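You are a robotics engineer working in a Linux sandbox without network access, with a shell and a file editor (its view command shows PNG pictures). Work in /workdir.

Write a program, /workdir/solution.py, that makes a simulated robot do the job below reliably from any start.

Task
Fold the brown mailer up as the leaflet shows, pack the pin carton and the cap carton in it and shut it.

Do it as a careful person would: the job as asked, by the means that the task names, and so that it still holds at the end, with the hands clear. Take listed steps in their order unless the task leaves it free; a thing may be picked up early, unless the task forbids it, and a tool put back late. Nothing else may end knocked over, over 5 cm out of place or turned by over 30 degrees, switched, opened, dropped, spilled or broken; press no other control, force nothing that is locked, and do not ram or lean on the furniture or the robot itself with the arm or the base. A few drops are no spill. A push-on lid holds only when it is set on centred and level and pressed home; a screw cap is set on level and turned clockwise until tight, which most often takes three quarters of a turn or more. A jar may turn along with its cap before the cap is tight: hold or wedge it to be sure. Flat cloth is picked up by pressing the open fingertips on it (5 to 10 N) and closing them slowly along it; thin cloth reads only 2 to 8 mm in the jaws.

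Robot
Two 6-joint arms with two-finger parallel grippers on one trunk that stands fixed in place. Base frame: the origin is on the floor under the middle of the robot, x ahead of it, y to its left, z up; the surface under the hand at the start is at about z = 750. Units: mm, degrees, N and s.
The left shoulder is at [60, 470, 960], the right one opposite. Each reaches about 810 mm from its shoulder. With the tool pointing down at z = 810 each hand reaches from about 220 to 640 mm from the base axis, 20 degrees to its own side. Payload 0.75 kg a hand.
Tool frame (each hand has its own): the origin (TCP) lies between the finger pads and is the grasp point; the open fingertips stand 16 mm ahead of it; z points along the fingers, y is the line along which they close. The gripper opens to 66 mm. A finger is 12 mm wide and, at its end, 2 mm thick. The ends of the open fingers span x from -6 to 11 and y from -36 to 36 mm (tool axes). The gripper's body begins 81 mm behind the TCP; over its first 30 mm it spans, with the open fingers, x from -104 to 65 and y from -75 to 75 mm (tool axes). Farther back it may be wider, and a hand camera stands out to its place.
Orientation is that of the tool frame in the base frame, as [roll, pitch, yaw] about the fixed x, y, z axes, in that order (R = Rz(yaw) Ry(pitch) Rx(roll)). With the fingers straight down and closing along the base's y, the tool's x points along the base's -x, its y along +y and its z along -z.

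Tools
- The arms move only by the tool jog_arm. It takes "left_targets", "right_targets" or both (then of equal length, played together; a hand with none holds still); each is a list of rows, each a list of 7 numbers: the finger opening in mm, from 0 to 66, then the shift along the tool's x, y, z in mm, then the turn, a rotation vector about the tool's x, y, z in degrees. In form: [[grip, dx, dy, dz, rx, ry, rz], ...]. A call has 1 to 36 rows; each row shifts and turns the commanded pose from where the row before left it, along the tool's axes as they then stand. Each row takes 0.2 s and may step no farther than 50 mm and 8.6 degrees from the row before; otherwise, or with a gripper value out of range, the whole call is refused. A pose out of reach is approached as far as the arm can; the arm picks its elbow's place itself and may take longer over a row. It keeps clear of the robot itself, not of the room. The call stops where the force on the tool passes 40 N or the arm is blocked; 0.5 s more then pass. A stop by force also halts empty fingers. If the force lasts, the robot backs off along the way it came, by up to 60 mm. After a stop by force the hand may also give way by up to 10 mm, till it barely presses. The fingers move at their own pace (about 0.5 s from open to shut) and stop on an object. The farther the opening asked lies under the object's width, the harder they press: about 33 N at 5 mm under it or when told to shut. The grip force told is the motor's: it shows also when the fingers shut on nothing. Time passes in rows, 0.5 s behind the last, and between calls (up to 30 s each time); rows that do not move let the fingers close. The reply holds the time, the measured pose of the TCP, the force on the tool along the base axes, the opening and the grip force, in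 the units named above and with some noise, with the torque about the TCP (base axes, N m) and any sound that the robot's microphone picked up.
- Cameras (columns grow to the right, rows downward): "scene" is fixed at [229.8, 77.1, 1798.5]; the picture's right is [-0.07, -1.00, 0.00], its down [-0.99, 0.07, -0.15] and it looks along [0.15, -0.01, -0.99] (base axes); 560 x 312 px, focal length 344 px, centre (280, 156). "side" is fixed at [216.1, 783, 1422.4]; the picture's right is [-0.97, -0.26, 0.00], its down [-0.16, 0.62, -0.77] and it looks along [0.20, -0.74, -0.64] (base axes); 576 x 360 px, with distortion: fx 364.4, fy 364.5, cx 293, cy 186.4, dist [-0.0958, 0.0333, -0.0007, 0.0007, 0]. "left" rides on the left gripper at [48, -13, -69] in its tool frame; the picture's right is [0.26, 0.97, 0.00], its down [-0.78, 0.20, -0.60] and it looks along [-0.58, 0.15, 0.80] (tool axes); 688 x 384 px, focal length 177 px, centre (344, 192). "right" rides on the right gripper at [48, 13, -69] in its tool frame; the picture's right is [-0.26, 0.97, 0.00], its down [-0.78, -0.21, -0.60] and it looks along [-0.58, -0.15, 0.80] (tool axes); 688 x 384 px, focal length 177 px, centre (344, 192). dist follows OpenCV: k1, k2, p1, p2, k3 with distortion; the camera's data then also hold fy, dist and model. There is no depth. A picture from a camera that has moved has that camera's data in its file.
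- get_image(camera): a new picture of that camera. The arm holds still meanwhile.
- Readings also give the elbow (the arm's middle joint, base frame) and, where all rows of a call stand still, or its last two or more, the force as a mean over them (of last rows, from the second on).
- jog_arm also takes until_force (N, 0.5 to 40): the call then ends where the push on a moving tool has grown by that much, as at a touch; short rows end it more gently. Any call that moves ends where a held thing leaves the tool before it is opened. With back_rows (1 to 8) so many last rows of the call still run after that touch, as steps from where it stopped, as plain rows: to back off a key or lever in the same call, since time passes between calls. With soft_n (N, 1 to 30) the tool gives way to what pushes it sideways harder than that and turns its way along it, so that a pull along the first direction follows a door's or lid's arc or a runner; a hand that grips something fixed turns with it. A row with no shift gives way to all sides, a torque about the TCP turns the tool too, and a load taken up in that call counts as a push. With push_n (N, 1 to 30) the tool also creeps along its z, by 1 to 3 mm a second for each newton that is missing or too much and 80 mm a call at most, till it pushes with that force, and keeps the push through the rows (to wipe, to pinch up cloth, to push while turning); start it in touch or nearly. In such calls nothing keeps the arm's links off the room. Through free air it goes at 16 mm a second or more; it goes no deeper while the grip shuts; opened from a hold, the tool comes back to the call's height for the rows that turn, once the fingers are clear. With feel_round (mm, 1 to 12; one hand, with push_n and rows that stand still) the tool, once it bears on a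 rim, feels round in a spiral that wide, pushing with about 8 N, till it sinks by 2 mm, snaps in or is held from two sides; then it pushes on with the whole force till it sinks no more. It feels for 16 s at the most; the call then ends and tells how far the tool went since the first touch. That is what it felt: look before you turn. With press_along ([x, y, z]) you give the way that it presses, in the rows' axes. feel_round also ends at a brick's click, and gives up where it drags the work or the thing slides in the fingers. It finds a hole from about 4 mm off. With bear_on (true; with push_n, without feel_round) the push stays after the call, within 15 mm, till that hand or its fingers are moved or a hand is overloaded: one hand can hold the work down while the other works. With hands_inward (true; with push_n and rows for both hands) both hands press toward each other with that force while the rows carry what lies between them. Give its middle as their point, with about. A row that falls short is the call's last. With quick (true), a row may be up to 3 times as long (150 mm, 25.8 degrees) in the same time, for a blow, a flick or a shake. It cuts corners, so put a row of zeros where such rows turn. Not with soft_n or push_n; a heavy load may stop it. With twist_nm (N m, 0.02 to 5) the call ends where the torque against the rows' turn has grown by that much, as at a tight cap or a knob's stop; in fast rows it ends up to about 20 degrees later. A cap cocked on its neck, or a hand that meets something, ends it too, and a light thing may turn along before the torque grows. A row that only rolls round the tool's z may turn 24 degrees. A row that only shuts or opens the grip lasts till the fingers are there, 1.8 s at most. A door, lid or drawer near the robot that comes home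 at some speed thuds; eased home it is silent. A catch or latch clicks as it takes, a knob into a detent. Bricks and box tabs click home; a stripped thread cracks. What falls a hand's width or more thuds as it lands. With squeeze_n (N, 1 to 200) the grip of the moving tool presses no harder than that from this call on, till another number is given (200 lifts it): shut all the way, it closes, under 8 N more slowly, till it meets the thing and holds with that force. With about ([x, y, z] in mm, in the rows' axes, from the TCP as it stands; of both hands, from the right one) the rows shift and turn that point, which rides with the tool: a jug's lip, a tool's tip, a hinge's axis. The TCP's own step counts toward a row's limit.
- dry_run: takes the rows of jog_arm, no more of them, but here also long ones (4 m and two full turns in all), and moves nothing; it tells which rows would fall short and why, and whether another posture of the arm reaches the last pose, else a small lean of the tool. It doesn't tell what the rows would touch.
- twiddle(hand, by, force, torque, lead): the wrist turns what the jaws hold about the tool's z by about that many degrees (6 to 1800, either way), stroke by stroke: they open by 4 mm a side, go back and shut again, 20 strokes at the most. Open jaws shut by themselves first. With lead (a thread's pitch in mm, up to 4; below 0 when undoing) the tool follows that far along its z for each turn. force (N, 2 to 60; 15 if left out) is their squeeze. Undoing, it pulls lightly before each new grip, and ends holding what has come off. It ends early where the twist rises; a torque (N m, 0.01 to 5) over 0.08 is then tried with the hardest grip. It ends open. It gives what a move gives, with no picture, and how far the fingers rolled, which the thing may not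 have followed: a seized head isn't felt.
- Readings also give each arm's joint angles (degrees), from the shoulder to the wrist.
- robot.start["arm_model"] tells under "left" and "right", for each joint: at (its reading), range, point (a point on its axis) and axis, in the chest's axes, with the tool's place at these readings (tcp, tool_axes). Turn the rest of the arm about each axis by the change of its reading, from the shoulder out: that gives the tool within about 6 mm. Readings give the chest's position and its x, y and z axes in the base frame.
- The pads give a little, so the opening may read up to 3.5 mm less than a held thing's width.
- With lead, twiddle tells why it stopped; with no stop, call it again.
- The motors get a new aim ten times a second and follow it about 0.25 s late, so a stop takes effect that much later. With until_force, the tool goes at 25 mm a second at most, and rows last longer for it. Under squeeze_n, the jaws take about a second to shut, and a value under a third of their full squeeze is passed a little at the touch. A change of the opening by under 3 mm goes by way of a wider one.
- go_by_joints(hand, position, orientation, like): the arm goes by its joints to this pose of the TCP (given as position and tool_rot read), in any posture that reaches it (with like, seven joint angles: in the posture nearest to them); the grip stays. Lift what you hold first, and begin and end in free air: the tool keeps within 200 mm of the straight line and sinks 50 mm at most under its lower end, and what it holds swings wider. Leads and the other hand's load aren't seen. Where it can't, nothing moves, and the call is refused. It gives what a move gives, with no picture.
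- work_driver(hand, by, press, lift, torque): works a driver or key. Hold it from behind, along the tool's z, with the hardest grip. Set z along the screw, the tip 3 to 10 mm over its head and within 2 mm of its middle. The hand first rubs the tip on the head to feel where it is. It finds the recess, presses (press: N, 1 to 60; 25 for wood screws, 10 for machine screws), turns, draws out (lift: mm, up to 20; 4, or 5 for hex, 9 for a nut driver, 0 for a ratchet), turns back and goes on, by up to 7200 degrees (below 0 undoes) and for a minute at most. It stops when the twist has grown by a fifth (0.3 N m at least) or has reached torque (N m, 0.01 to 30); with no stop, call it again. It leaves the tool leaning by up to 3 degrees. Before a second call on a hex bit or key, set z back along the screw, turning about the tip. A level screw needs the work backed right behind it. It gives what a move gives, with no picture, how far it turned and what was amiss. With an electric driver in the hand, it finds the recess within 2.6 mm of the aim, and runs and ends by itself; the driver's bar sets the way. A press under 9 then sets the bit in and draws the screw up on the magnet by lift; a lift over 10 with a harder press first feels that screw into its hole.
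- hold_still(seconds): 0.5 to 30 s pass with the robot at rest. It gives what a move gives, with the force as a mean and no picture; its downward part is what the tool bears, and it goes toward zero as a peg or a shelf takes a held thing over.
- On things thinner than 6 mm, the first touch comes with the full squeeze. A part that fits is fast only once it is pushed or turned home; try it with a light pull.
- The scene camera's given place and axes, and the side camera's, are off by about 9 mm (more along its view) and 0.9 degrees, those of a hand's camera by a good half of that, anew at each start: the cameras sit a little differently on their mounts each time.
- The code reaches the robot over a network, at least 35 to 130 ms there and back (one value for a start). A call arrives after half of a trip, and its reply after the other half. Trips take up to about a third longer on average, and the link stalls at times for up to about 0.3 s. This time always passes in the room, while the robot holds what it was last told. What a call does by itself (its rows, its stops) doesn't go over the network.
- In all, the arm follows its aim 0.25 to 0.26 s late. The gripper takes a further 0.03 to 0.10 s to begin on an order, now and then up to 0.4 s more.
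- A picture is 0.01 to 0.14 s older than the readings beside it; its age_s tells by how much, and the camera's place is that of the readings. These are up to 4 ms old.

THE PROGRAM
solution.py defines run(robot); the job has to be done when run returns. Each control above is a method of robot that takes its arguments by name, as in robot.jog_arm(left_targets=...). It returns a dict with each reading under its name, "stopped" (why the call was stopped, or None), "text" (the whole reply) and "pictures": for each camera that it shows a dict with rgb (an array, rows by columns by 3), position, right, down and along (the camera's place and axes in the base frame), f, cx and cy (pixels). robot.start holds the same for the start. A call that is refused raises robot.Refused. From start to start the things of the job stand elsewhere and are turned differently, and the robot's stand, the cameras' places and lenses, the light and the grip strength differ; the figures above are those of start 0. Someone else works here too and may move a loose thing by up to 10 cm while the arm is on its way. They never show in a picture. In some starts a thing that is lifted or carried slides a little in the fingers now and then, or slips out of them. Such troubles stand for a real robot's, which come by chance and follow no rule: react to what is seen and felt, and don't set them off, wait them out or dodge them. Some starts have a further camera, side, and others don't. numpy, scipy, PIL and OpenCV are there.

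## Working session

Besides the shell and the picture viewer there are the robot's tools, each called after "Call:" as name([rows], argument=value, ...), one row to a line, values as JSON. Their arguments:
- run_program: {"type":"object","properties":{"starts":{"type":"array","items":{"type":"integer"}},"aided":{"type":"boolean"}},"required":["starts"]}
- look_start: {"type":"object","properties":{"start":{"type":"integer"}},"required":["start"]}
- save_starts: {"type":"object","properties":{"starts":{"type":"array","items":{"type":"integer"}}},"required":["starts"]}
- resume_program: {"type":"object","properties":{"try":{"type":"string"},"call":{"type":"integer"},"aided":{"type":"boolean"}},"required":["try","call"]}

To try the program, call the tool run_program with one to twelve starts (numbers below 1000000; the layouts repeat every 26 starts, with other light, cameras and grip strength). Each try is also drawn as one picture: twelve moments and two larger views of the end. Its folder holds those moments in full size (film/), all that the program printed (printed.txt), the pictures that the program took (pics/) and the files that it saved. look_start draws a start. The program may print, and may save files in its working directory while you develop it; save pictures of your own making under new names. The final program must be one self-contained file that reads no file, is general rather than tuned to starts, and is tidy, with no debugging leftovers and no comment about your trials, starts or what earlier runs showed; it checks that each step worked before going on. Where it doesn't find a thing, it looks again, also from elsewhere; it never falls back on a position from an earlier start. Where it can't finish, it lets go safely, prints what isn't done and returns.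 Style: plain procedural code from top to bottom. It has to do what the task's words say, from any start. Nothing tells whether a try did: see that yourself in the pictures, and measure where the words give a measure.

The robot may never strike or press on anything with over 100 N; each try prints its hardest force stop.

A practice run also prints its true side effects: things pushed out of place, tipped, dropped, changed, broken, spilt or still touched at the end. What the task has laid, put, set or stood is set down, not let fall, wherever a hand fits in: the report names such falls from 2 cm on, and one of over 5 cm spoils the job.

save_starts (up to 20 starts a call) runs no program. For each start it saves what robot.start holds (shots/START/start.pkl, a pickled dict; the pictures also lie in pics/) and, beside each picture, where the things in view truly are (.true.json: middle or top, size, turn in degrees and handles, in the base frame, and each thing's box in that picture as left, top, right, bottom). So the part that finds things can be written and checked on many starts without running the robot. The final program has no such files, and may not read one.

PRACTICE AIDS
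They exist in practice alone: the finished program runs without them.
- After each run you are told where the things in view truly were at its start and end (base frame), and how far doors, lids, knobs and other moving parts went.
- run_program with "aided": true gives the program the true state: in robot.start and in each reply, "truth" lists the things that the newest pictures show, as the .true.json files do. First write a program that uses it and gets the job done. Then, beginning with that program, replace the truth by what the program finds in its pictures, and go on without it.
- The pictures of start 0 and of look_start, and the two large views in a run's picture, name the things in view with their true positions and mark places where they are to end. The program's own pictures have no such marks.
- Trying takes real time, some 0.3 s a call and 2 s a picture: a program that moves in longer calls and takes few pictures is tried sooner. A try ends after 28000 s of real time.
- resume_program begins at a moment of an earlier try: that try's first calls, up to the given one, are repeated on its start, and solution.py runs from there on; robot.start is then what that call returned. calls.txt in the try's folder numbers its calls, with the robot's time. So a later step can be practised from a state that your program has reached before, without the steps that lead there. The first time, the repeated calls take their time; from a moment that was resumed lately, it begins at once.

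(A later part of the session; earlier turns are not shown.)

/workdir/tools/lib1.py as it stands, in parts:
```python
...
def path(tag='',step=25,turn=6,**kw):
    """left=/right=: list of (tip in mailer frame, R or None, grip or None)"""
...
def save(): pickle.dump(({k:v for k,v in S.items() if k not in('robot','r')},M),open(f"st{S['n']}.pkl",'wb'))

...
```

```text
truly, at the start (base frame, mm): brown mailer middle [355.0, -44.0, 751.0], turned -77.0 degrees; pin carton middle [342.0, 241.0, 758.0], turned -112.0 degrees; brown mailer inside top [359.0, -43.0, 753.0], turned -77.0 degrees; cap carton middle [569.0, -387.0, 759.0], turned 65.0 degrees; brown mailer left outer wall middle [329.0, 71.0, 751.0], turned to -0.0 degrees (shut 90.0, open 0.0); brown mailer left wall top middle [322.0, 103.0, 751.0], turned to -0.0 degrees (shut 90.0, open 0.0); brown mailer left inner wall middle [315.0, 134.0, 751.0], turned to -0.0 degrees (shut 90.0, open 0.0); brown mailer right front ear middle [301.0, -166.0, 751.0], turned to -0.0 degrees (shut 90.0, open 0.0); brown mailer left back ear middle [409.0, 78.0, 751.0], turned to 0.0 degrees (shut 90.0, open 0.0); brown mailer right outer wall middle [381.0, -159.0, 751.0], turned to -0.0 degrees (shut 90.0, open 0.0); brown mailer left front ear middle [254.0, 43.0, 751.0], turned to -0.0 degrees (shut 90.0, open 0.0); brown mailer right wall top middle [388.0, -191.0, 751.0], turned to -0.0 degrees (shut 90.0, open 0.0); brown mailer right inner wall middle [395.0, -222.0, 751.0], turned to -0.0 degrees (shut 90.0, open 0.0); brown mailer front wall middle [276.0, -62.0, 751.0], turned to 0.0 degrees (shut 90.0, open 0.0); brown mailer left lid wing middle [490.0, 87.0, 751.0], turned to 0.0 degrees (shut 90.0, open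 0.0); brown mailer back wall middle [434.0, -26.0, 751.0], turned to -0.0 degrees (shut 90.0, open 0.0)
truly, at the end (base frame, mm): brown mailer middle [394.0, -1.0, 751.0], turned -91.0 degrees; pin carton middle [396.0, 32.0, 761.0], turned 177.0 degrees; brown mailer inside top [398.0, -1.0, 753.0], turned -91.0 degrees; cap carton middle [394.0, -34.0, 762.0], turned 177.0 degrees; green plug middle [345.0, -605.0, 757.0], turned -90.0 degrees; red plug middle [417.0, -605.0, 757.0], turned -90.0 degrees; white plug middle [381.0, -683.0, 757.0], turned -90.0 degrees; black plug middle [489.0, -603.0, 757.0], turned -90.0 degrees; blue plug middle [453.0, -685.0, 757.0], turned -90.0 degrees; yellow plug middle [525.0, -685.0, 757.0], turned -90.0 degrees
truly, parts that move: brown mailer left outer wall turns from 90 (shut) to 0 (open) degrees: -0 at the start, -0.1 to 90.4 on the way, 89.5 at the end; brown mailer left wall top turns from 90 (shut) to 0 (open) degrees: -0 at the start, -0 to 99.4 on the way, 92.6 at the end; brown mailer left inner wall turns from 90 (shut) to 0 (open) degrees: -0 at the start, -0 to 108 on the way, 86.7 at the end; brown mailer right front ear turns from 90 (shut) to 0 (open) degrees: -0 at the start, -23.4 to 146.2 on the way, 89.4 at the end; brown mailer left back ear turns from 90 (shut) to 0 (open) degrees: 0 at the start, -36.6 to 149.8 on the way, 89.5 at the end; brown mailer right outer wall turns from 90 (shut) to 0 (open) degrees: -0 at the start, -0.9 to 90.4 on the way, 89.5 at the end; brown mailer left front ear turns from 90 (shut) to 0 (open) degrees: -0 at the start, -23.4 to 143.2 on the way, 89.4 at the end; brown mailer right wall top turns from 90 (shut) to 0 (open) degrees: -0 at the start, -0.8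 to 99.1 on the way, 92.5 at the end
Trying to roll the right side wall over: stopped in row 10 (right hand): the force on the tool passed its limit at 40 N (the readings are from after the stop); the commanded pose is now the measured one
The mailer is folded, packed and shut.

start 504: the program ran to its end; ended at 1253 s after 496 calls; force stops 0; side effects: none; picture: runs/080_start504/film.png
truly, at the start (base frame, mm): brown mailer middle [361.0, 147.0, 751.0], turned -116.0 degrees; pin carton middle [364.0, 397.0, 758.0], turned 87.0 degrees; brown mailer inside top [365.0, 146.0, 753.0], turned -116.0 degrees; cap carton middle [528.0, -188.0, 759.0], turned -79.0 degrees; brown mailer right inner wall middle [281.0, -17.0, 751.0], turned to -0.0 degrees (shut 90.0, open 0.0); brown mailer right wall top middle [295.0, 12.0, 751.0], turned to -0.0 degrees (shut 90.0, open 0.0); brown mailer right outer wall middle [309.0, 42.0, 751.0], turned to -0.0 degrees (shut 90.0, open 0.0); brown mailer right back ear middle [385.0, 16.0, 751.0], turned to 0.0 degrees (shut 90.0, open 0.0); brown mailer right front ear middle [242.0, 86.0, 751.0], turned to -0.0 degrees (shut 90.0, open 0.0); brown mailer right lid wing middle [462.0, -12.0, 751.0], turned to 0.0 degrees (shut 90.0, open 0.0); brown mailer back wall middle [434.0, 112.0, 751.0], turned to -0.0 degrees (shut 90.0, open 0.0); brown mailer front wall middle [289.0, 183.0, 751.0], turned to 0.0 degrees (shut 90.0, open 0.0); brown mailer left front ear middle [337.0, 279.0, 751.0], turned to -0.0 degrees (shut 90.0, open 0.0); brown mailer left wall top middle [428.0, 283.0, 751.0], turned to -0.0 degrees (shut 90.0, open 0.0); brown mailer left inner wall middle [442.0, 312.0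, 751.0], turned to -0.0 degrees (shut 90.0, open 0.0); brown mailer left outer wall middle [413.0, 253.0, 751.0], turned to -0.0 degrees (shut 90.0, open 0.0)
truly, at the end (base frame, mm): brown mailer middle [388.0, 3.0, 751.0], turned -91.0 degrees; pin carton middle [385.0, 35.0, 761.0], turned -1.0 degrees; cap carton middle [384.0, -30.0, 762.0], turned -1.0 degrees; white plug middle [331.0, -533.0, 757.0], turned -90.0 degrees; green plug middle [295.0, -455.0, 757.0], turned -90.0 degrees; red plug middle [367.0, -455.0, 757.0], turned -90.0 degrees; blue plug middle [403.0, -535.0, 757.0], turned -90.0 degrees; black plug middle [439.0, -453.0, 757.0], turned -90.0 degrees; yellow plug middle [475.0, -535.0, 757.0], turned -90.0 degrees
truly, parts that move: brown mailer right inner wall turns from 90 (shut) to 0 (open) degrees: -0 at the start, -0.3 to 109.2 on the way, 86.7 at the end; brown mailer right wall top turns from 90 (shut) to 0 (open) degrees: -0 at the start, -0.7 to 98.4 on the way, 92.6 at the end; brown mailer right outer wall turns from 90 (shut) to 0 (open) degrees: -0 at the start, -1.3 to 90.4 on the way, 89.5 at the end; brown mailer right back ear turns from 90 (shut) to 0 (open) degrees: 0 at the start, -40.7 to 143.7 on the way, 89.5 at the end; brown mailer right front ear turns from 90 (shut) to 0 (open) degrees: -0 at the start, -16.3 to 143.9 on the way, 89.4 at the end; brown mailer right lid wing turns from 90 (shut) to 0 (open) degrees: 0 at the start, -10.4 to 156.8 on the way, 92.3 at the end; brown mailer back wall turns from 90 (shut) to 0 (open) degrees: -0 at the start, -0.1 to 151.4 on the way, 91.3 at the end; brown mailer front wall turns from 90 (shut) to 0 (open) degrees: 0 at the start, 0 to 142.2 on the way,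 87 at the end
Trying to pack the pin carton: the pin carton has moved
The mailer is folded, packed and shut.

start 505: the program ran to its end; ended at 1183 s after 468 calls; force stops 0; side effects: none; picture: runs/080_start505/film.png
truly, at the start (base frame, mm): brown mailer middle [300.0, -83.0, 751.0], turned -66.0 degrees; pin carton middle [385.0, 143.0, 758.0], turned -122.0 degrees; brown mailer inside top [303.0, -82.0, 753.0], turned -66.0 degrees; cap carton middle [295.0, -326.0, 759.0], turned 116.0 degrees; brown mailer left back ear middle [328.0, 47.0, 751.0], turned to 0.0 degrees (shut 90.0, open 0.0); brown mailer left lid wing middle [406.0, 72.0, 751.0], turned to 0.0 degrees (shut 90.0, open 0.0); brown mailer back wall middle [374.0, -50.0, 751.0], turned to -0.0 degrees (shut 90.0, open 0.0); brown mailer left outer wall middle [251.0, 24.0, 751.0], turned to -0.0 degrees (shut 90.0, open 0.0); brown mailer right inner wall middle [374.0, -250.0, 751.0], turned to -0.0 degrees (shut 90.0, open 0.0); brown mailer lid middle [446.0, -18.0, 751.0], turned to -0.0 degrees (shut 90.0, open 0.0); brown mailer left wall top middle [238.0, 54.0, 751.0], turned to -0.0 degrees (shut 90.0, open 0.0); brown mailer right wall top middle [361.0, -221.0, 751.0], turned to -0.0 degrees (shut 90.0, open 0.0); brown mailer left inner wall middle [225.0, 83.0, 751.0], turned to -0.0 degrees (shut 90.0, open 0.0); brown mailer tuck flap middle [515.0, 13.0, 751.0], turned to -0.0 degrees (shut 90.0, open 0.0); brown mailer right outer wall middle [348.0, -191.0, 751.0], turned to -0.0 degrees (shut 90.0, open 0.0); brown mailer left front ear middle [183.0, -18.0, 751.0], turned to -0.0 degrees (shut 90.0, open 0.0)
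truly, at the end (base frame, mm): brown mailer middle [385.0, -2.0, 751.0], turned -94.0 degrees; pin carton middle [392.0, 33.0, 761.0], turned 170.0 degrees; brown mailer inside top [389.0, -3.0, 753.0], turned -94.0 degrees; cap carton middle [384.0, -36.0, 762.0], turned 176.0 degrees; red plug middle [317.0, -655.0, 757.0], turned -90.0 degrees; green plug middle [245.0, -655.0, 757.0], turned -90.0 degrees; black plug middle [389.0, -653.0, 757.0], turned -90.0 degrees; white plug middle [281.0, -733.0, 757.0], turned -90.0 degrees; blue plug middle [353.0, -735.0, 757.0], turned -90.0 degrees; yellow plug middle [425.0, -735.0, 757.0], turned -90.0 degrees
truly, parts that move: brown mailer left back ear turns from 90 (shut) to 0 (open) degrees: 0 at the start, -33.2 to 143.5 on the way, 89.5 at the end; brown mailer left lid wing turns from 90 (shut) to 0 (open) degrees: 0 at the start, 0 to 155.7 on the way, 90.3 at the end; brown mailer back wall turns from 90 (shut) to 0 (open) degrees: -0 at the start, -0.1 to 149.5 on the way, 91.3 at the end; brown mailer left outer wall turns from 90 (shut) to 0 (open) degrees: -0 at the start, -0.1 to 90.4 on the way, 89.5 at the end; brown mailer right inner wall turns from 90 (shut) to 0 (open) degrees: -0 at the start, -0.6 to 109.3 on the way, 87 at the end; brown mailer lid turns from 90 (shut) to 0 (open) degrees: -0 at the start, -1.8 to 91.4 on the way, 89.5 at the end; brown mailer left wall top turns from 90 (shut) to 0 (open) degrees: -0 at the start, -0 to 99.2 on the way, 92.6 at the end; brown mailer right wall top turns from 90 (shut) to 0 (open) degrees: -0 at the start, -0.8 to 98.3 on the way, 92.3 at the end
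The mailer is folded, packed and shut.

start 506: the program ran to its end; ended at 1194 s after 481 calls; force stops 0; side effects: none; picture: runs/080_start506/film.png
truly, at the start (base frame, mm): brown mailer middle [326.0, -7.0, 751.0], turned -70.0 degrees; pin carton middle [315.0, 318.0, 758.0], turned 84.0 degrees; brown mailer inside top [330.0, -5.0, 753.0], turned -70.0 degrees; cap carton middle [348.0, -275.0, 759.0], turned 25.0 degrees; brown mailer right front ear middle [288.0, -135.0, 751.0], turned to -0.0 degrees (shut 90.0, open 0.0); brown mailer right outer wall middle [366.0, -118.0, 751.0], turned to -0.0 degrees (shut 90.0, open 0.0); brown mailer right wall top middle [377.0, -149.0, 751.0], turned to -0.0 degrees (shut 90.0, open 0.0); brown mailer right inner wall middle [388.0, -179.0, 751.0], turned to -0.0 degrees (shut 90.0, open 0.0); brown mailer left back ear middle [364.0, 121.0, 751.0], turned to 0.0 degrees (shut 90.0, open 0.0); brown mailer left outer wall middle [286.0, 104.0, 751.0], turned to -0.0 degrees (shut 90.0, open 0.0); brown mailer left wall top middle [275.0, 135.0, 751.0], turned to -0.0 degrees (shut 90.0, open 0.0); brown mailer right back ear middle [437.0, -81.0, 751.0], turned to 0.0 degrees (shut 90.0, open 0.0); brown mailer front wall middle [250.0, -34.0, 751.0], turned to 0.0 degrees (shut 90.0, open 0.0); brown mailer left inner wall middle [264.0, 165.0, 751.0], turned to -0.0 degrees (shut 90.0, open 0.0); brown mailer left lid wing middle [444.0, 140.0, 751.0], turned to 0.0 degrees (shut 90.0, open 0.0); brown mailer back wall middle [402.0, 21.0, 751.0], turned to -0.0 degrees (shut 90.0, open 0.0)
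truly, at the end (base frame, mm): brown mailer middle [391.0, 4.0, 751.0], turned -90.0 degrees; pin carton middle [392.0, 35.0, 761.0], turned 0.0 degrees; brown mailer inside top [395.0, 4.0, 753.0], turned -90.0 degrees; cap carton middle [390.0, -29.0, 762.0], turned -1.0 degrees; green plug middle [295.0, -555.0, 757.0], turned -90.0 degrees; red plug middle [367.0, -555.0, 757.0], turned -90.0 degrees; white plug middle [331.0, -633.0, 757.0], turned -90.0 degrees; black plug middle [439.0, -553.0, 757.0], turned -90.0 degrees; blue plug middle [403.0, -635.0, 757.0], turned -90.0 degrees; yellow plug middle [475.0, -635.0, 757.0], turned -90.0 degrees
truly, parts that move: brown mailer right front ear turns from 90 (shut) to 0 (open) degrees: -0 at the start, -12.4 to 144 on the way, 89.4 at the end; brown mailer right outer wall turns from 90 (shut) to 0 (open) degrees: -0 at the start, -1.2 to 90.4 on the way, 89.5 at the end; brown mailer right wall top turns from 90 (shut) to 0 (open) degrees: -0 at the start, -0.6 to 98.6 on the way, 92.1 at the end; brown mailer right inner wall turns from 90 (shut) to 0 (open) degrees: -0 at the start, -0.2 to 112.2 on the way, 87.2 at the end; brown mailer left back ear turns from 90 (shut) to 0 (open) degrees: 0 at the start, -43.1 to 146.2 on the way, 89.5 at the end; brown mailer left outer wall turns from 90 (shut) to 0 (open) degrees: -0 at the start, -0.1 to 90.4 on the way, 89.5 at the end; brown mailer left wall top turns from 90 (shut) to 0 (open) degrees: -0 at the start, -0 to 99.3 on the way, 92.6 at the end; brown mailer right back ear turns from 90 (shut) to 0 (open) degrees: 0 at the start, -43.1 to 144.3 on the way, 89.5 at the end
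The mailer is folded, packed and shut.

start 507: the program ran to its end; ended at 1249 s after 510 calls; force stops 0; side effects: none; picture: runs/080_start507/film.png
truly, at the start (base frame, mm): brown mailer middle [347.0, -62.0, 751.0], turned -83.0 degrees; pin carton middle [370.0, 231.0, 758.0], turned 174.0 degrees; brown mailer inside top [351.0, -61.0, 753.0], turned -83.0 degrees; cap carton middle [527.0, -260.0, 759.0], turned -106.0 degrees; brown mailer right wall top middle [366.0, -211.0, 751.0], turned to -0.0 degrees (shut 90.0, open 0.0); brown mailer right outer wall middle [362.0, -179.0, 751.0], turned to -0.0 degrees (shut 90.0, open 0.0); brown mailer right inner wall middle [370.0, -243.0, 751.0], turned to -0.0 degrees (shut 90.0, open 0.0); brown mailer right front ear middle [282.0, -178.0, 751.0], turned to -0.0 degrees (shut 90.0, open 0.0); brown mailer right back ear middle [440.0, -158.0, 751.0], turned to 0.0 degrees (shut 90.0, open 0.0); brown mailer left wall top middle [328.0, 88.0, 751.0], turned to -0.0 degrees (shut 90.0, open 0.0); brown mailer left inner wall middle [324.0, 120.0, 751.0], turned to -0.0 degrees (shut 90.0, open 0.0); brown mailer left outer wall middle [332.0, 55.0, 751.0], turned to -0.0 degrees (shut 90.0, open 0.0); brown mailer left back ear middle [412.0, 55.0, 751.0], turned to 0.0 degrees (shut 90.0, open 0.0); brown mailer left front ear middle [254.0, 35.0, 751.0], turned to -0.0 degrees (shut 90.0, open 0.0); brown mailer front wall middle [267.0, -72.0, 751.0], turned to 0.0 degrees (shut 90.0, open 0.0); brown mailer back wall middle [427.0, -51.0, 751.0], turned to -0.0 degrees (shut 90.0, open 0.0)
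truly, at the end (base frame, mm): brown mailer middle [390.0, 6.0, 751.0], turned -89.0 degrees; pin carton middle [390.0, 43.0, 761.0], turned -1.0 degrees; brown mailer inside top [394.0, 6.0, 753.0], turned -89.0 degrees; cap carton middle [388.0, -27.0, 762.0], turned 1.0 degrees; green plug middle [345.0, -605.0, 757.0], turned -90.0 degrees; red plug middle [417.0, -605.0, 757.0], turned -90.0 degrees; white plug middle [381.0, -683.0, 757.0], turned -90.0 degrees; black plug middle [489.0, -603.0, 757.0], turned -90.0 degrees; yellow plug middle [525.0, -685.0, 757.0], turned -90.0 degrees
truly, parts that move: brown mailer right wall top turns from 90 (shut) to 0 (open) degrees: -0 at the start, -0.9 to 98.4 on the way, 90.9 at the end; brown mailer right outer wall turns from 90 (shut) to 0 (open) degrees: -0 at the start, -1.5 to 90.4 on the way, 89.5 at the end; brown mailer right inner wall turns from 90 (shut) to 0 (open) degrees: -0 at the start, -0.5 to 118.6 on the way, 88.4 at the end; brown mailer right front ear turns from 90 (shut) to 0 (open) degrees: -0 at the start, -11.7 to 147.1 on the way, 89.4 at the end; brown mailer right back ear turns from 90 (shut) to 0 (open) degrees: 0 at the start, -38.2 to 145.1 on the way, 89.5 at the end; brown mailer left wall top turns from 90 (shut) to 0 (open) degrees: -0 at the start, -0.1 to 99.6 on the way, 92.4 at the end; brown mailer left inner wall turns from 90 (shut) to 0 (open) degrees: -0 at the start, -0 to 109.4 on the way, 86.9 at the end; brown mailer left outer wall turns from 90 (shut) to 0 (open) degrees: -0 at the start, -0.1 to 90.4 on the way, 89.5 at the end
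Trying to fold in the right ears: the front wall slid in the fingers that hold it
The mailer is folded, packed and shut.

start 508: the program ran to its end; ended at 1511 s after 607 calls; force stops 0; side effects: none; picture: runs/080_start508/film.png
truly, at the start (base frame, mm): brown mailer middle [397.0, -9.0, 751.0], turned -119.0 degrees; pin carton middle [347.0, 316.0, 758.0], turned 53.0 degrees; brown mailer inside top [400.0, -11.0, 753.0], turned -119.0 degrees; cap carton middle [416.0, -238.0, 759.0], turned -90.0 degrees; brown mailer right wall top middle [324.0, -141.0, 751.0], turned to -0.0 degrees (shut 90.0, open 0.0); brown mailer right inner wall middle [308.0, -169.0, 751.0], turned to -0.0 degrees (shut 90.0, open 0.0); brown mailer right outer wall middle [340.0, -112.0, 751.0], turned to -0.0 degrees (shut 90.0, open 0.0); brown mailer right front ear middle [275.0, -65.0, 751.0], turned to -0.0 degrees (shut 90.0, open 0.0); brown mailer right back ear middle [415.0, -142.0, 751.0], turned to 0.0 degrees (shut 90.0, open 0.0); brown mailer right lid wing middle [490.0, -173.0, 751.0], turned to 0.0 degrees (shut 90.0, open 0.0); brown mailer front wall middle [326.0, 30.0, 751.0], turned to 0.0 degrees (shut 90.0, open 0.0); brown mailer back wall middle [468.0, -48.0, 751.0], turned to -0.0 degrees (shut 90.0, open 0.0); brown mailer left front ear middle [379.0, 123.0, 751.0], turned to -0.0 degrees (shut 90.0, open 0.0); brown mailer lid middle [537.0, -87.0, 751.0], turned to -0.0 degrees (shut 90.0, open 0.0); brown mailer left outer wall middle [454.0, 94.0, 751.0], turned to -0.0 degrees (shut 90.0, open 0.0); brown mailer left wall top middle [470.0, 123.0, 751.0], turned to -0.0 degrees (shut 90.0, open 0.0)
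truly, at the end (base frame, mm): brown mailer middle [388.0, 2.0, 751.0], turned -89.0 degrees; pin carton middle [389.0, 34.0, 761.0], turned 1.0 degrees; brown mailer inside top [392.0, 2.0, 753.0], turned -89.0 degrees; cap carton middle [393.0, -33.0, 762.0], turned 1.0 degrees; green plug middle [345.0, -555.0, 757.0], turned -90.0 degrees; red plug middle [417.0, -555.0, 757.0], turned -90.0 degrees; white plug middle [381.0, -633.0, 757.0], turned -90.0 degrees; blue plug middle [453.0, -635.0, 757.0], turned -90.0 degrees; black plug middle [489.0, -553.0, 757.0], turned -90.0 degrees; yellow plug middle [525.0, -635.0, 757.0], turned -90.0 degrees
truly, parts that move: brown mailer right wall top turns from 90 (shut) to 0 (open) degrees: -0 at the start, -0.6 to 98.4 on the way, 91.8 at the end; brown mailer right inner wall turns from 90 (shut) to 0 (open) degrees: -0 at the start, -0.3 to 112.6 on the way, 87.5 at the end; brown mailer right outer wall turns from 90 (shut) to 0 (open) degrees: -0 at the start, -1.4 to 90.4 on the way, 89.5 at the end; brown mailer right front ear turns from 90 (shut) to 0 (open) degrees: -0 at the start, -14.4 to 146 on the way, 89.4 at the end; brown mailer right back ear turns from 90 (shut) to 0 (open) degrees: 0 at the start, -37.5 to 143.6 on the way, 89.5 at the end; brown mailer right lid wing turns from 90 (shut) to 0 (open) degrees: 0 at the start, -10.3 to 154.7 on the way, 91.3 at the end; brown mailer front wall turns from 90 (shut) to 0 (open) degrees: 0 at the start, 0 to 141.7 on the way, 86.2 at the end; brown mailer back wall turns from 90 (shut) to 0 (open) degrees: -0 at the start, -0.1 to 150.5 on the way, 91.3 at the end
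Trying to roll the left side wall over: its tab did not click home
Trying to roll the left side wall over: the side flap caught on something
The mailer is folded, packed and shut.

start 509: the program ran to its end; ended at 1186 s after 470 calls; force stops 0; side effects: none; picture: runs/080_start509/film.png
truly, at the start (base frame, mm): brown mailer middle [317.0, 61.0, 751.0], turned -84.0 degrees; pin carton middle [315.0, 365.0, 758.0], turned -115.0 degrees; brown mailer inside top [321.0, 61.0, 753.0], turned -84.0 degrees; cap carton middle [522.0, -155.0, 759.0], turned 100.0 degrees; blue plug middle [403.0, -585.0, 757.0], turned -90.0 degrees; white plug middle [331.0, -583.0, 757.0], turned -90.0 degrees; brown mailer left inner wall middle [296.0, 243.0, 751.0], turned to -0.0 degrees (shut 90.0, open 0.0); brown mailer left back ear middle [384.0, 177.0, 751.0], turned to 0.0 degrees (shut 90.0, open 0.0); brown mailer left lid wing middle [465.0, 177.0, 751.0], turned to 0.0 degrees (shut 90.0, open 0.0); brown mailer left wall top middle [300.0, 211.0, 751.0], turned to -0.0 degrees (shut 90.0, open 0.0); yellow plug middle [475.0, -585.0, 757.0], turned -90.0 degrees; red plug middle [367.0, -505.0, 757.0], turned -90.0 degrees; brown mailer left outer wall middle [304.0, 178.0, 751.0], turned to -0.0 degrees (shut 90.0, open 0.0); black plug middle [439.0, -503.0, 757.0], turned -90.0 degrees; green plug middle [295.0, -505.0, 757.0], turned -90.0 degrees; brown mailer lid middle [476.0, 79.0, 751.0], turned to -0.0 degrees (shut 90.0, open 0.0)
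truly, at the end (base frame, mm): brown mailer middle [391.0, 6.0, 751.0], turned -89.0 degrees; pin carton middle [391.0, 38.0, 761.0], turned -179.0 degrees; brown mailer inside top [395.0, 6.0, 753.0], turned -89.0 degrees; cap carton middle [394.0, -27.0, 762.0], turned -177.0 degrees; green plug middle [295.0, -505.0, 757.0], turned -90.0 degrees; white plug middle [331.0, -583.0, 757.0], turned -90.0 degrees; red plug middle [367.0, -505.0, 757.0], turned -90.0 degrees; blue plug middle [403.0, -585.0, 757.0], turned -90.0 degrees; black plug middle [439.0, -503.0, 757.0], turned -90.0 degrees; yellow plug middle [475.0, -585.0, 757.0], turned -90.0 degrees
truly, parts that move: brown mailer left inner wall turns from 90 (shut) to 0 (open) degrees: -0 at the start, -0 to 103.6 on the way, 86.8 at the end; brown mailer left back ear turns from 90 (shut) to 0 (open) degrees: 0 at the start, -34.4 to 144.9 on the way, 89.5 at the end; brown mailer left lid wing turns from 90 (shut) to 0 (open) degrees: 0 at the start, 0 to 156.6 on the way, 90.3 at the end; brown mailer left wall top turns from 90 (shut) to 0 (open) degrees: -0 at the start, -0.1 to 98.6 on the way, 92.4 at the end; brown mailer left outer wall turns from 90 (shut) to 0 (open) degrees: -0 at the start, -0.1 to 90.4 on the way, 89.5 at the end; brown mailer lid turns from 90 (shut) to 0 (open) degrees: -0 at the start, -2.5 to 91.4 on the way, 91.4 at the end; brown mailer left front ear turns from 90 (shut) to 0 (open) degrees: -0 at the start, -11.2 to 142.4 on the way, 89.4 at the end; brown mailer front wall turns from 90 (shut) to 0 (open) degrees: 0 at the start, 0 to 140.2 on the way, 85.9 at the end
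The mailer is folded, packed and shut.

start 510: the program ran to its end; ended at 1240 s after 487 calls; force stops 0; side effects: none; picture: runs/080_start510/film.png
truly, at the start (base frame, mm): brown mailer middle [351.0, 62.0, 751.0], turned -75.0 degrees; pin carton middle [439.0, 362.0, 758.0], turned 80.0 degrees; brown mailer inside top [355.0, 63.0, 753.0], turned -75.0 degrees; cap carton middle [479.0, -260.0, 759.0], turned 123.0 degrees; brown mailer left back ear middle [400.0, 186.0, 751.0], turned to 0.0 degrees (shut 90.0, open 0.0); brown mailer right outer wall middle [382.0, -52.0, 751.0], turned to -0.0 degrees (shut 90.0, open 0.0); brown mailer right front ear middle [302.0, -63.0, 751.0], turned to -0.0 degrees (shut 90.0, open 0.0); brown mailer left inner wall middle [304.0, 238.0, 751.0], turned to -0.0 degrees (shut 90.0, open 0.0); brown mailer right wall top middle [390.0, -84.0, 751.0], turned to -0.0 degrees (shut 90.0, open 0.0); brown mailer left wall top middle [312.0, 207.0, 751.0], turned to -0.0 degrees (shut 90.0, open 0.0); brown mailer left lid wing middle [481.0, 198.0, 751.0], turned to 0.0 degrees (shut 90.0, open 0.0); brown mailer right inner wall middle [399.0, -115.0, 751.0], turned to -0.0 degrees (shut 90.0, open 0.0); brown mailer left outer wall middle [321.0, 176.0, 751.0], turned to -0.0 degrees (shut 90.0, open 0.0); brown mailer right back ear middle [456.0, -21.0, 751.0], turned to 0.0 degrees (shut 90.0, open 0.0); brown mailer front wall middle [273.0, 41.0, 751.0], turned to 0.0 degrees (shut 90.0, open 0.0); brown mailer back wall middle [430.0, 83.0, 751.0], turned to -0.0 degrees (shut 90.0, open 0.0)
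truly, at the end (base frame, mm): brown mailer middle [391.0, -1.0, 751.0], turned -90.0 degrees; pin carton middle [391.0, 30.0, 761.0], turned -1.0 degrees; brown mailer inside top [395.0, -1.0, 753.0], turned -90.0 degrees; cap carton middle [390.0, -36.0, 762.0], turned -180.0 degrees; green plug middle [345.0, -505.0, 757.0], turned -90.0 degrees; white plug middle [381.0, -583.0, 757.0], turned -90.0 degrees; red plug middle [417.0, -505.0, 757.0], turned -90.0 degrees; blue plug middle [453.0, -585.0, 757.0], turned -90.0 degrees; black plug middle [489.0, -503.0, 757.0], turned -90.0 degrees; yellow plug middle [525.0, -585.0, 757.0], turned -90.0 degrees
truly, parts that move: brown mailer left back ear turns from 90 (shut) to 0 (open) degrees: 0 at the start, -30.9 to 145.2 on the way, 89.5 at the end; brown mailer right outer wall turns from 90 (shut) to 0 (open) degrees: -0 at the start, -1.4 to 90.4 on the way, 89.5 at the end; brown mailer right front ear turns from 90 (shut) to 0 (open) degrees: -0 at the start, -11.2 to 141.9 on the way, 89.4 at the end; brown mailer left inner wall turns from 90 (shut) to 0 (open) degrees: -0 at the start, -0 to 110.1 on the way, 87.1 at the end; brown mailer right wall top turns from 90 (shut) to 0 (open) degrees: -0 at the start, -0.6 to 98.4 on the way, 91.5 at the end; brown mailer left wall top turns from 90 (shut) to 0 (open) degrees: -0 at the start, -0 to 99.1 on the way, 92.2 at the end; brown mailer left lid wing turns from 90 (shut) to 0 (open) degrees: 0 at the start, 0 to 160.1 on the way, 92.2 at the end; brown mailer right inner wall turns from 90 (shut) to 0 (open) degrees: -0 at the start, -0.3 to 116.9 on the way, 87.8 at the end
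The mailer is folded, packed and shut.

start 511: the program ran to its end; ended at 1226 s after 496 calls; force stops 0; side effects: none; picture: runs/080_start511/film.png
truly, at the start (base frame, mm): brown mailer middle [386.0, 21.0, 751.0], turned -124.0 degrees; pin carton middle [605.0, 187.0, 758.0], turned -85.0 degrees; brown mailer inside top [390.0, 19.0, 753.0], turned -124.0 degrees; cap carton middle [337.0, -223.0, 759.0], turned -166.0 degrees; brown mailer right inner wall middle [285.0, -131.0, 751.0], turned to -0.0 degrees (shut 90.0, open 0.0); brown mailer right wall top middle [303.0, -104.0, 751.0], turned to -0.0 degrees (shut 90.0, open 0.0); brown mailer right outer wall middle [321.0, -77.0, 751.0], turned to -0.0 degrees (shut 90.0, open 0.0); brown mailer right back ear middle [393.0, -112.0, 751.0], turned to 0.0 degrees (shut 90.0, open 0.0); brown mailer right front ear middle [261.0, -24.0, 751.0], turned to -0.0 degrees (shut 90.0, open 0.0); brown mailer right lid wing middle [466.0, -150.0, 751.0], turned to 0.0 degrees (shut 90.0, open 0.0); brown mailer back wall middle [454.0, -24.0, 751.0], turned to -0.0 degrees (shut 90.0, open 0.0); brown mailer lid middle [520.0, -68.0, 751.0], turned to -0.0 degrees (shut 90.0, open 0.0); brown mailer front wall middle [319.0, 66.0, 751.0], turned to 0.0 degrees (shut 90.0, open 0.0); brown mailer tuck flap middle [583.0, -110.0, 751.0], turned to -0.0 degrees (shut 90.0, open 0.0); brown mailer left back ear middle [512.0, 66.0, 751.0], turned to 0.0 degrees (shut 90.0, open 0.0); brown mailer left outer wall middle [452.0, 119.0, 751.0], turned to -0.0 degrees (shut 90.0, open 0.0)
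truly, at the end (base frame, mm): brown mailer middle [385.0, 11.0, 751.0], turned -90.0 degrees; pin carton middle [387.0, 42.0, 761.0], turned 180.0 degrees; brown mailer inside top [389.0, 11.0, 753.0], turned -90.0 degrees; cap carton middle [385.0, -23.0, 762.0], turned -179.0 degrees; green plug middle [345.0, -605.0, 757.0], turned -90.0 degrees; red plug middle [417.0, -605.0, 757.0], turned -90.0 degrees; white plug middle [381.0, -683.0, 757.0], turned -90.0 degrees; black plug middle [489.0, -603.0, 757.0], turned -90.0 degrees; blue plug middle [453.0, -685.0, 757.0], turned -90.0 degrees; yellow plug middle [525.0, -685.0, 757.0], turned -90.0 degrees
truly, parts that move: brown mailer right inner wall turns from 90 (shut) to 0 (open) degrees: -0 at the start, -0.2 to 112.9 on the way, 87.9 at the end; brown mailer right wall top turns from 90 (shut) to 0 (open) degrees: -0 at the start, -0.4 to 99.1 on the way, 91.4 at the end; brown mailer right outer wall turns from 90 (shut) to 0 (open) degrees: -0 at the start, -1.6 to 90.4 on the way, 89.5 at the end; brown mailer right back ear turns from 90 (shut) to 0 (open) degrees: 0 at the start, -34.9 to 147.7 on the way, 89.5 at the end; brown mailer right front ear turns from 90 (shut) to 0 (open) degrees: -0 at the start, -9.7 to 144.6 on the way, 89.4 at the end; brown mailer right lid wing turns from 90 (shut) to 0 (open) degrees: 0 at the start, -10.1 to 158.8 on the way, 92.9 at the end; brown mailer back wall turns from 90 (shut) to 0 (open) degrees: -0 at the start, -0.1 to 149.9 on the way, 91.3 at the end; brown mailer lid turns from 90 (shut) to 0 (open) degrees: -0 at the start, -1.8 to 91.4 on the way, 91.4 at the end
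The mailer is folded, packed and shut.
```

```bash
cd /workdir; ls; ls runs | tail -30; ls runs/080_start500; ls runs/080_start500/film; wc solution.py
```

```text
__pycache__
lg
mk.sh
pics
runs
shots
solution.py
src
src_062
src_064
src_066
src_067
src_071
src_072
src_077
src_080
start0
tools
view
077_start64
077_start65
077_start66
077_start69
077_start70
078_start29
078_start3
078_start48
078_start52
078_start55
078_start64
079_start10
079_start29
079_start3
079_start36
079_start48
079_start52
079_start64
080_start500
080_start501
080_start502
080_start503
080_start504
080_start505
080_start506
080_start507
080_start508
080_start509
080_start510
080_start511
calls.txt
film
film.png
pics
printed.txt
solution.py
00_0s.png
01_110s.png
02_266s.png
03_456s.png
04_619s.png
05_815s.png
06_855s.png
07_934s.png
08_976s.png
09_1101s.png
10_1138s.png
11_1210s.png
 1572  9927 75376 solution.py
```

```bash
cd /workdir; python3 -c "
from PIL import Image
im=Image.open('runs/080_start500/film.png'); print(im.size)
im=Image.open('runs/080_start500/film/11_1210s.png'); print(im.size)
"; ls runs/080_start500/pics | tail -8; cmp solution.py runs/080_start500/solution.py && echo same
```

```text
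(1280, 1000)
(640, 400)
491_scene.json
491_scene.png
492_right.json
492_right.png
516_scene.json
516_scene.png
517_right.json
517_right.png
same
```

View /workdir/runs/080_start504/film.png

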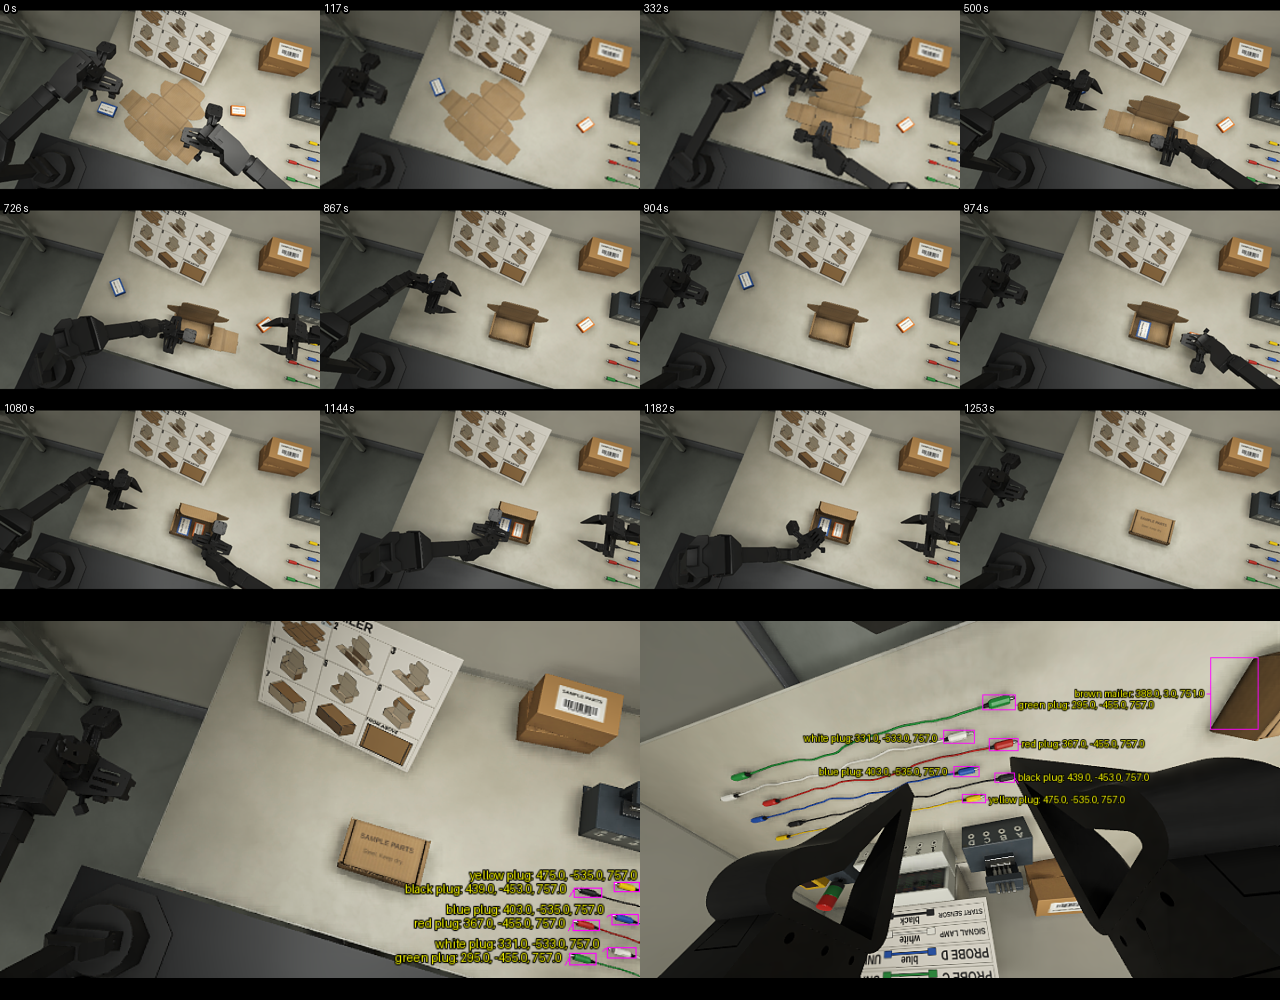

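```bash
cd /workdir; cat > tools/ends.py <<'E'
import sys,glob,os
from PIL import Image, ImageDraw
run=sys.argv[1]
ds=sorted(glob.glob(f'runs/{run}_start*'))
W,H=460,257
m=Image.new('RGB',(W*3,H*((len(ds)+2)//3)))
m2=Image.new('RGB',(400*4,330*((len(ds)+3)//4)))
for i,d in enumerate(ds):
    p=sorted(glob.glob(d+'/pics/*_right.png')+glob.glob(d+'/pics/*_left.png'),key=lambda s:int(os.path.basename(s).split('_')[0]))[-1]
    im=Image.open(p).convert('RGB').resize((W,H),Image.LANCZOS)
    ImageDraw.Draw(im).text((4,4),d[-8:]+' '+os.path.basename(p),fill=(255,255,0))
    m.paste(im,(W*(i%3),H*(i//3)))
    p=sorted(glob.glob(d+'/film/*.png'))[-1]
    im=Image.open(p).convert('RGB').crop((200,150,480,381)).resize((400,330),Image.LANCZOS)
    ImageDraw.Draw(im).text((4,4),d[-8:],fill=(255,255,0))
    m2.paste(im,(400*(i%4),330*(i//4)))
m.save(f'view/ends_{run}_hand.png'); m2.save(f'view/ends_{run}_scene.png')
E
python3 tools/ends.py 080
```

```text
(no output)
```

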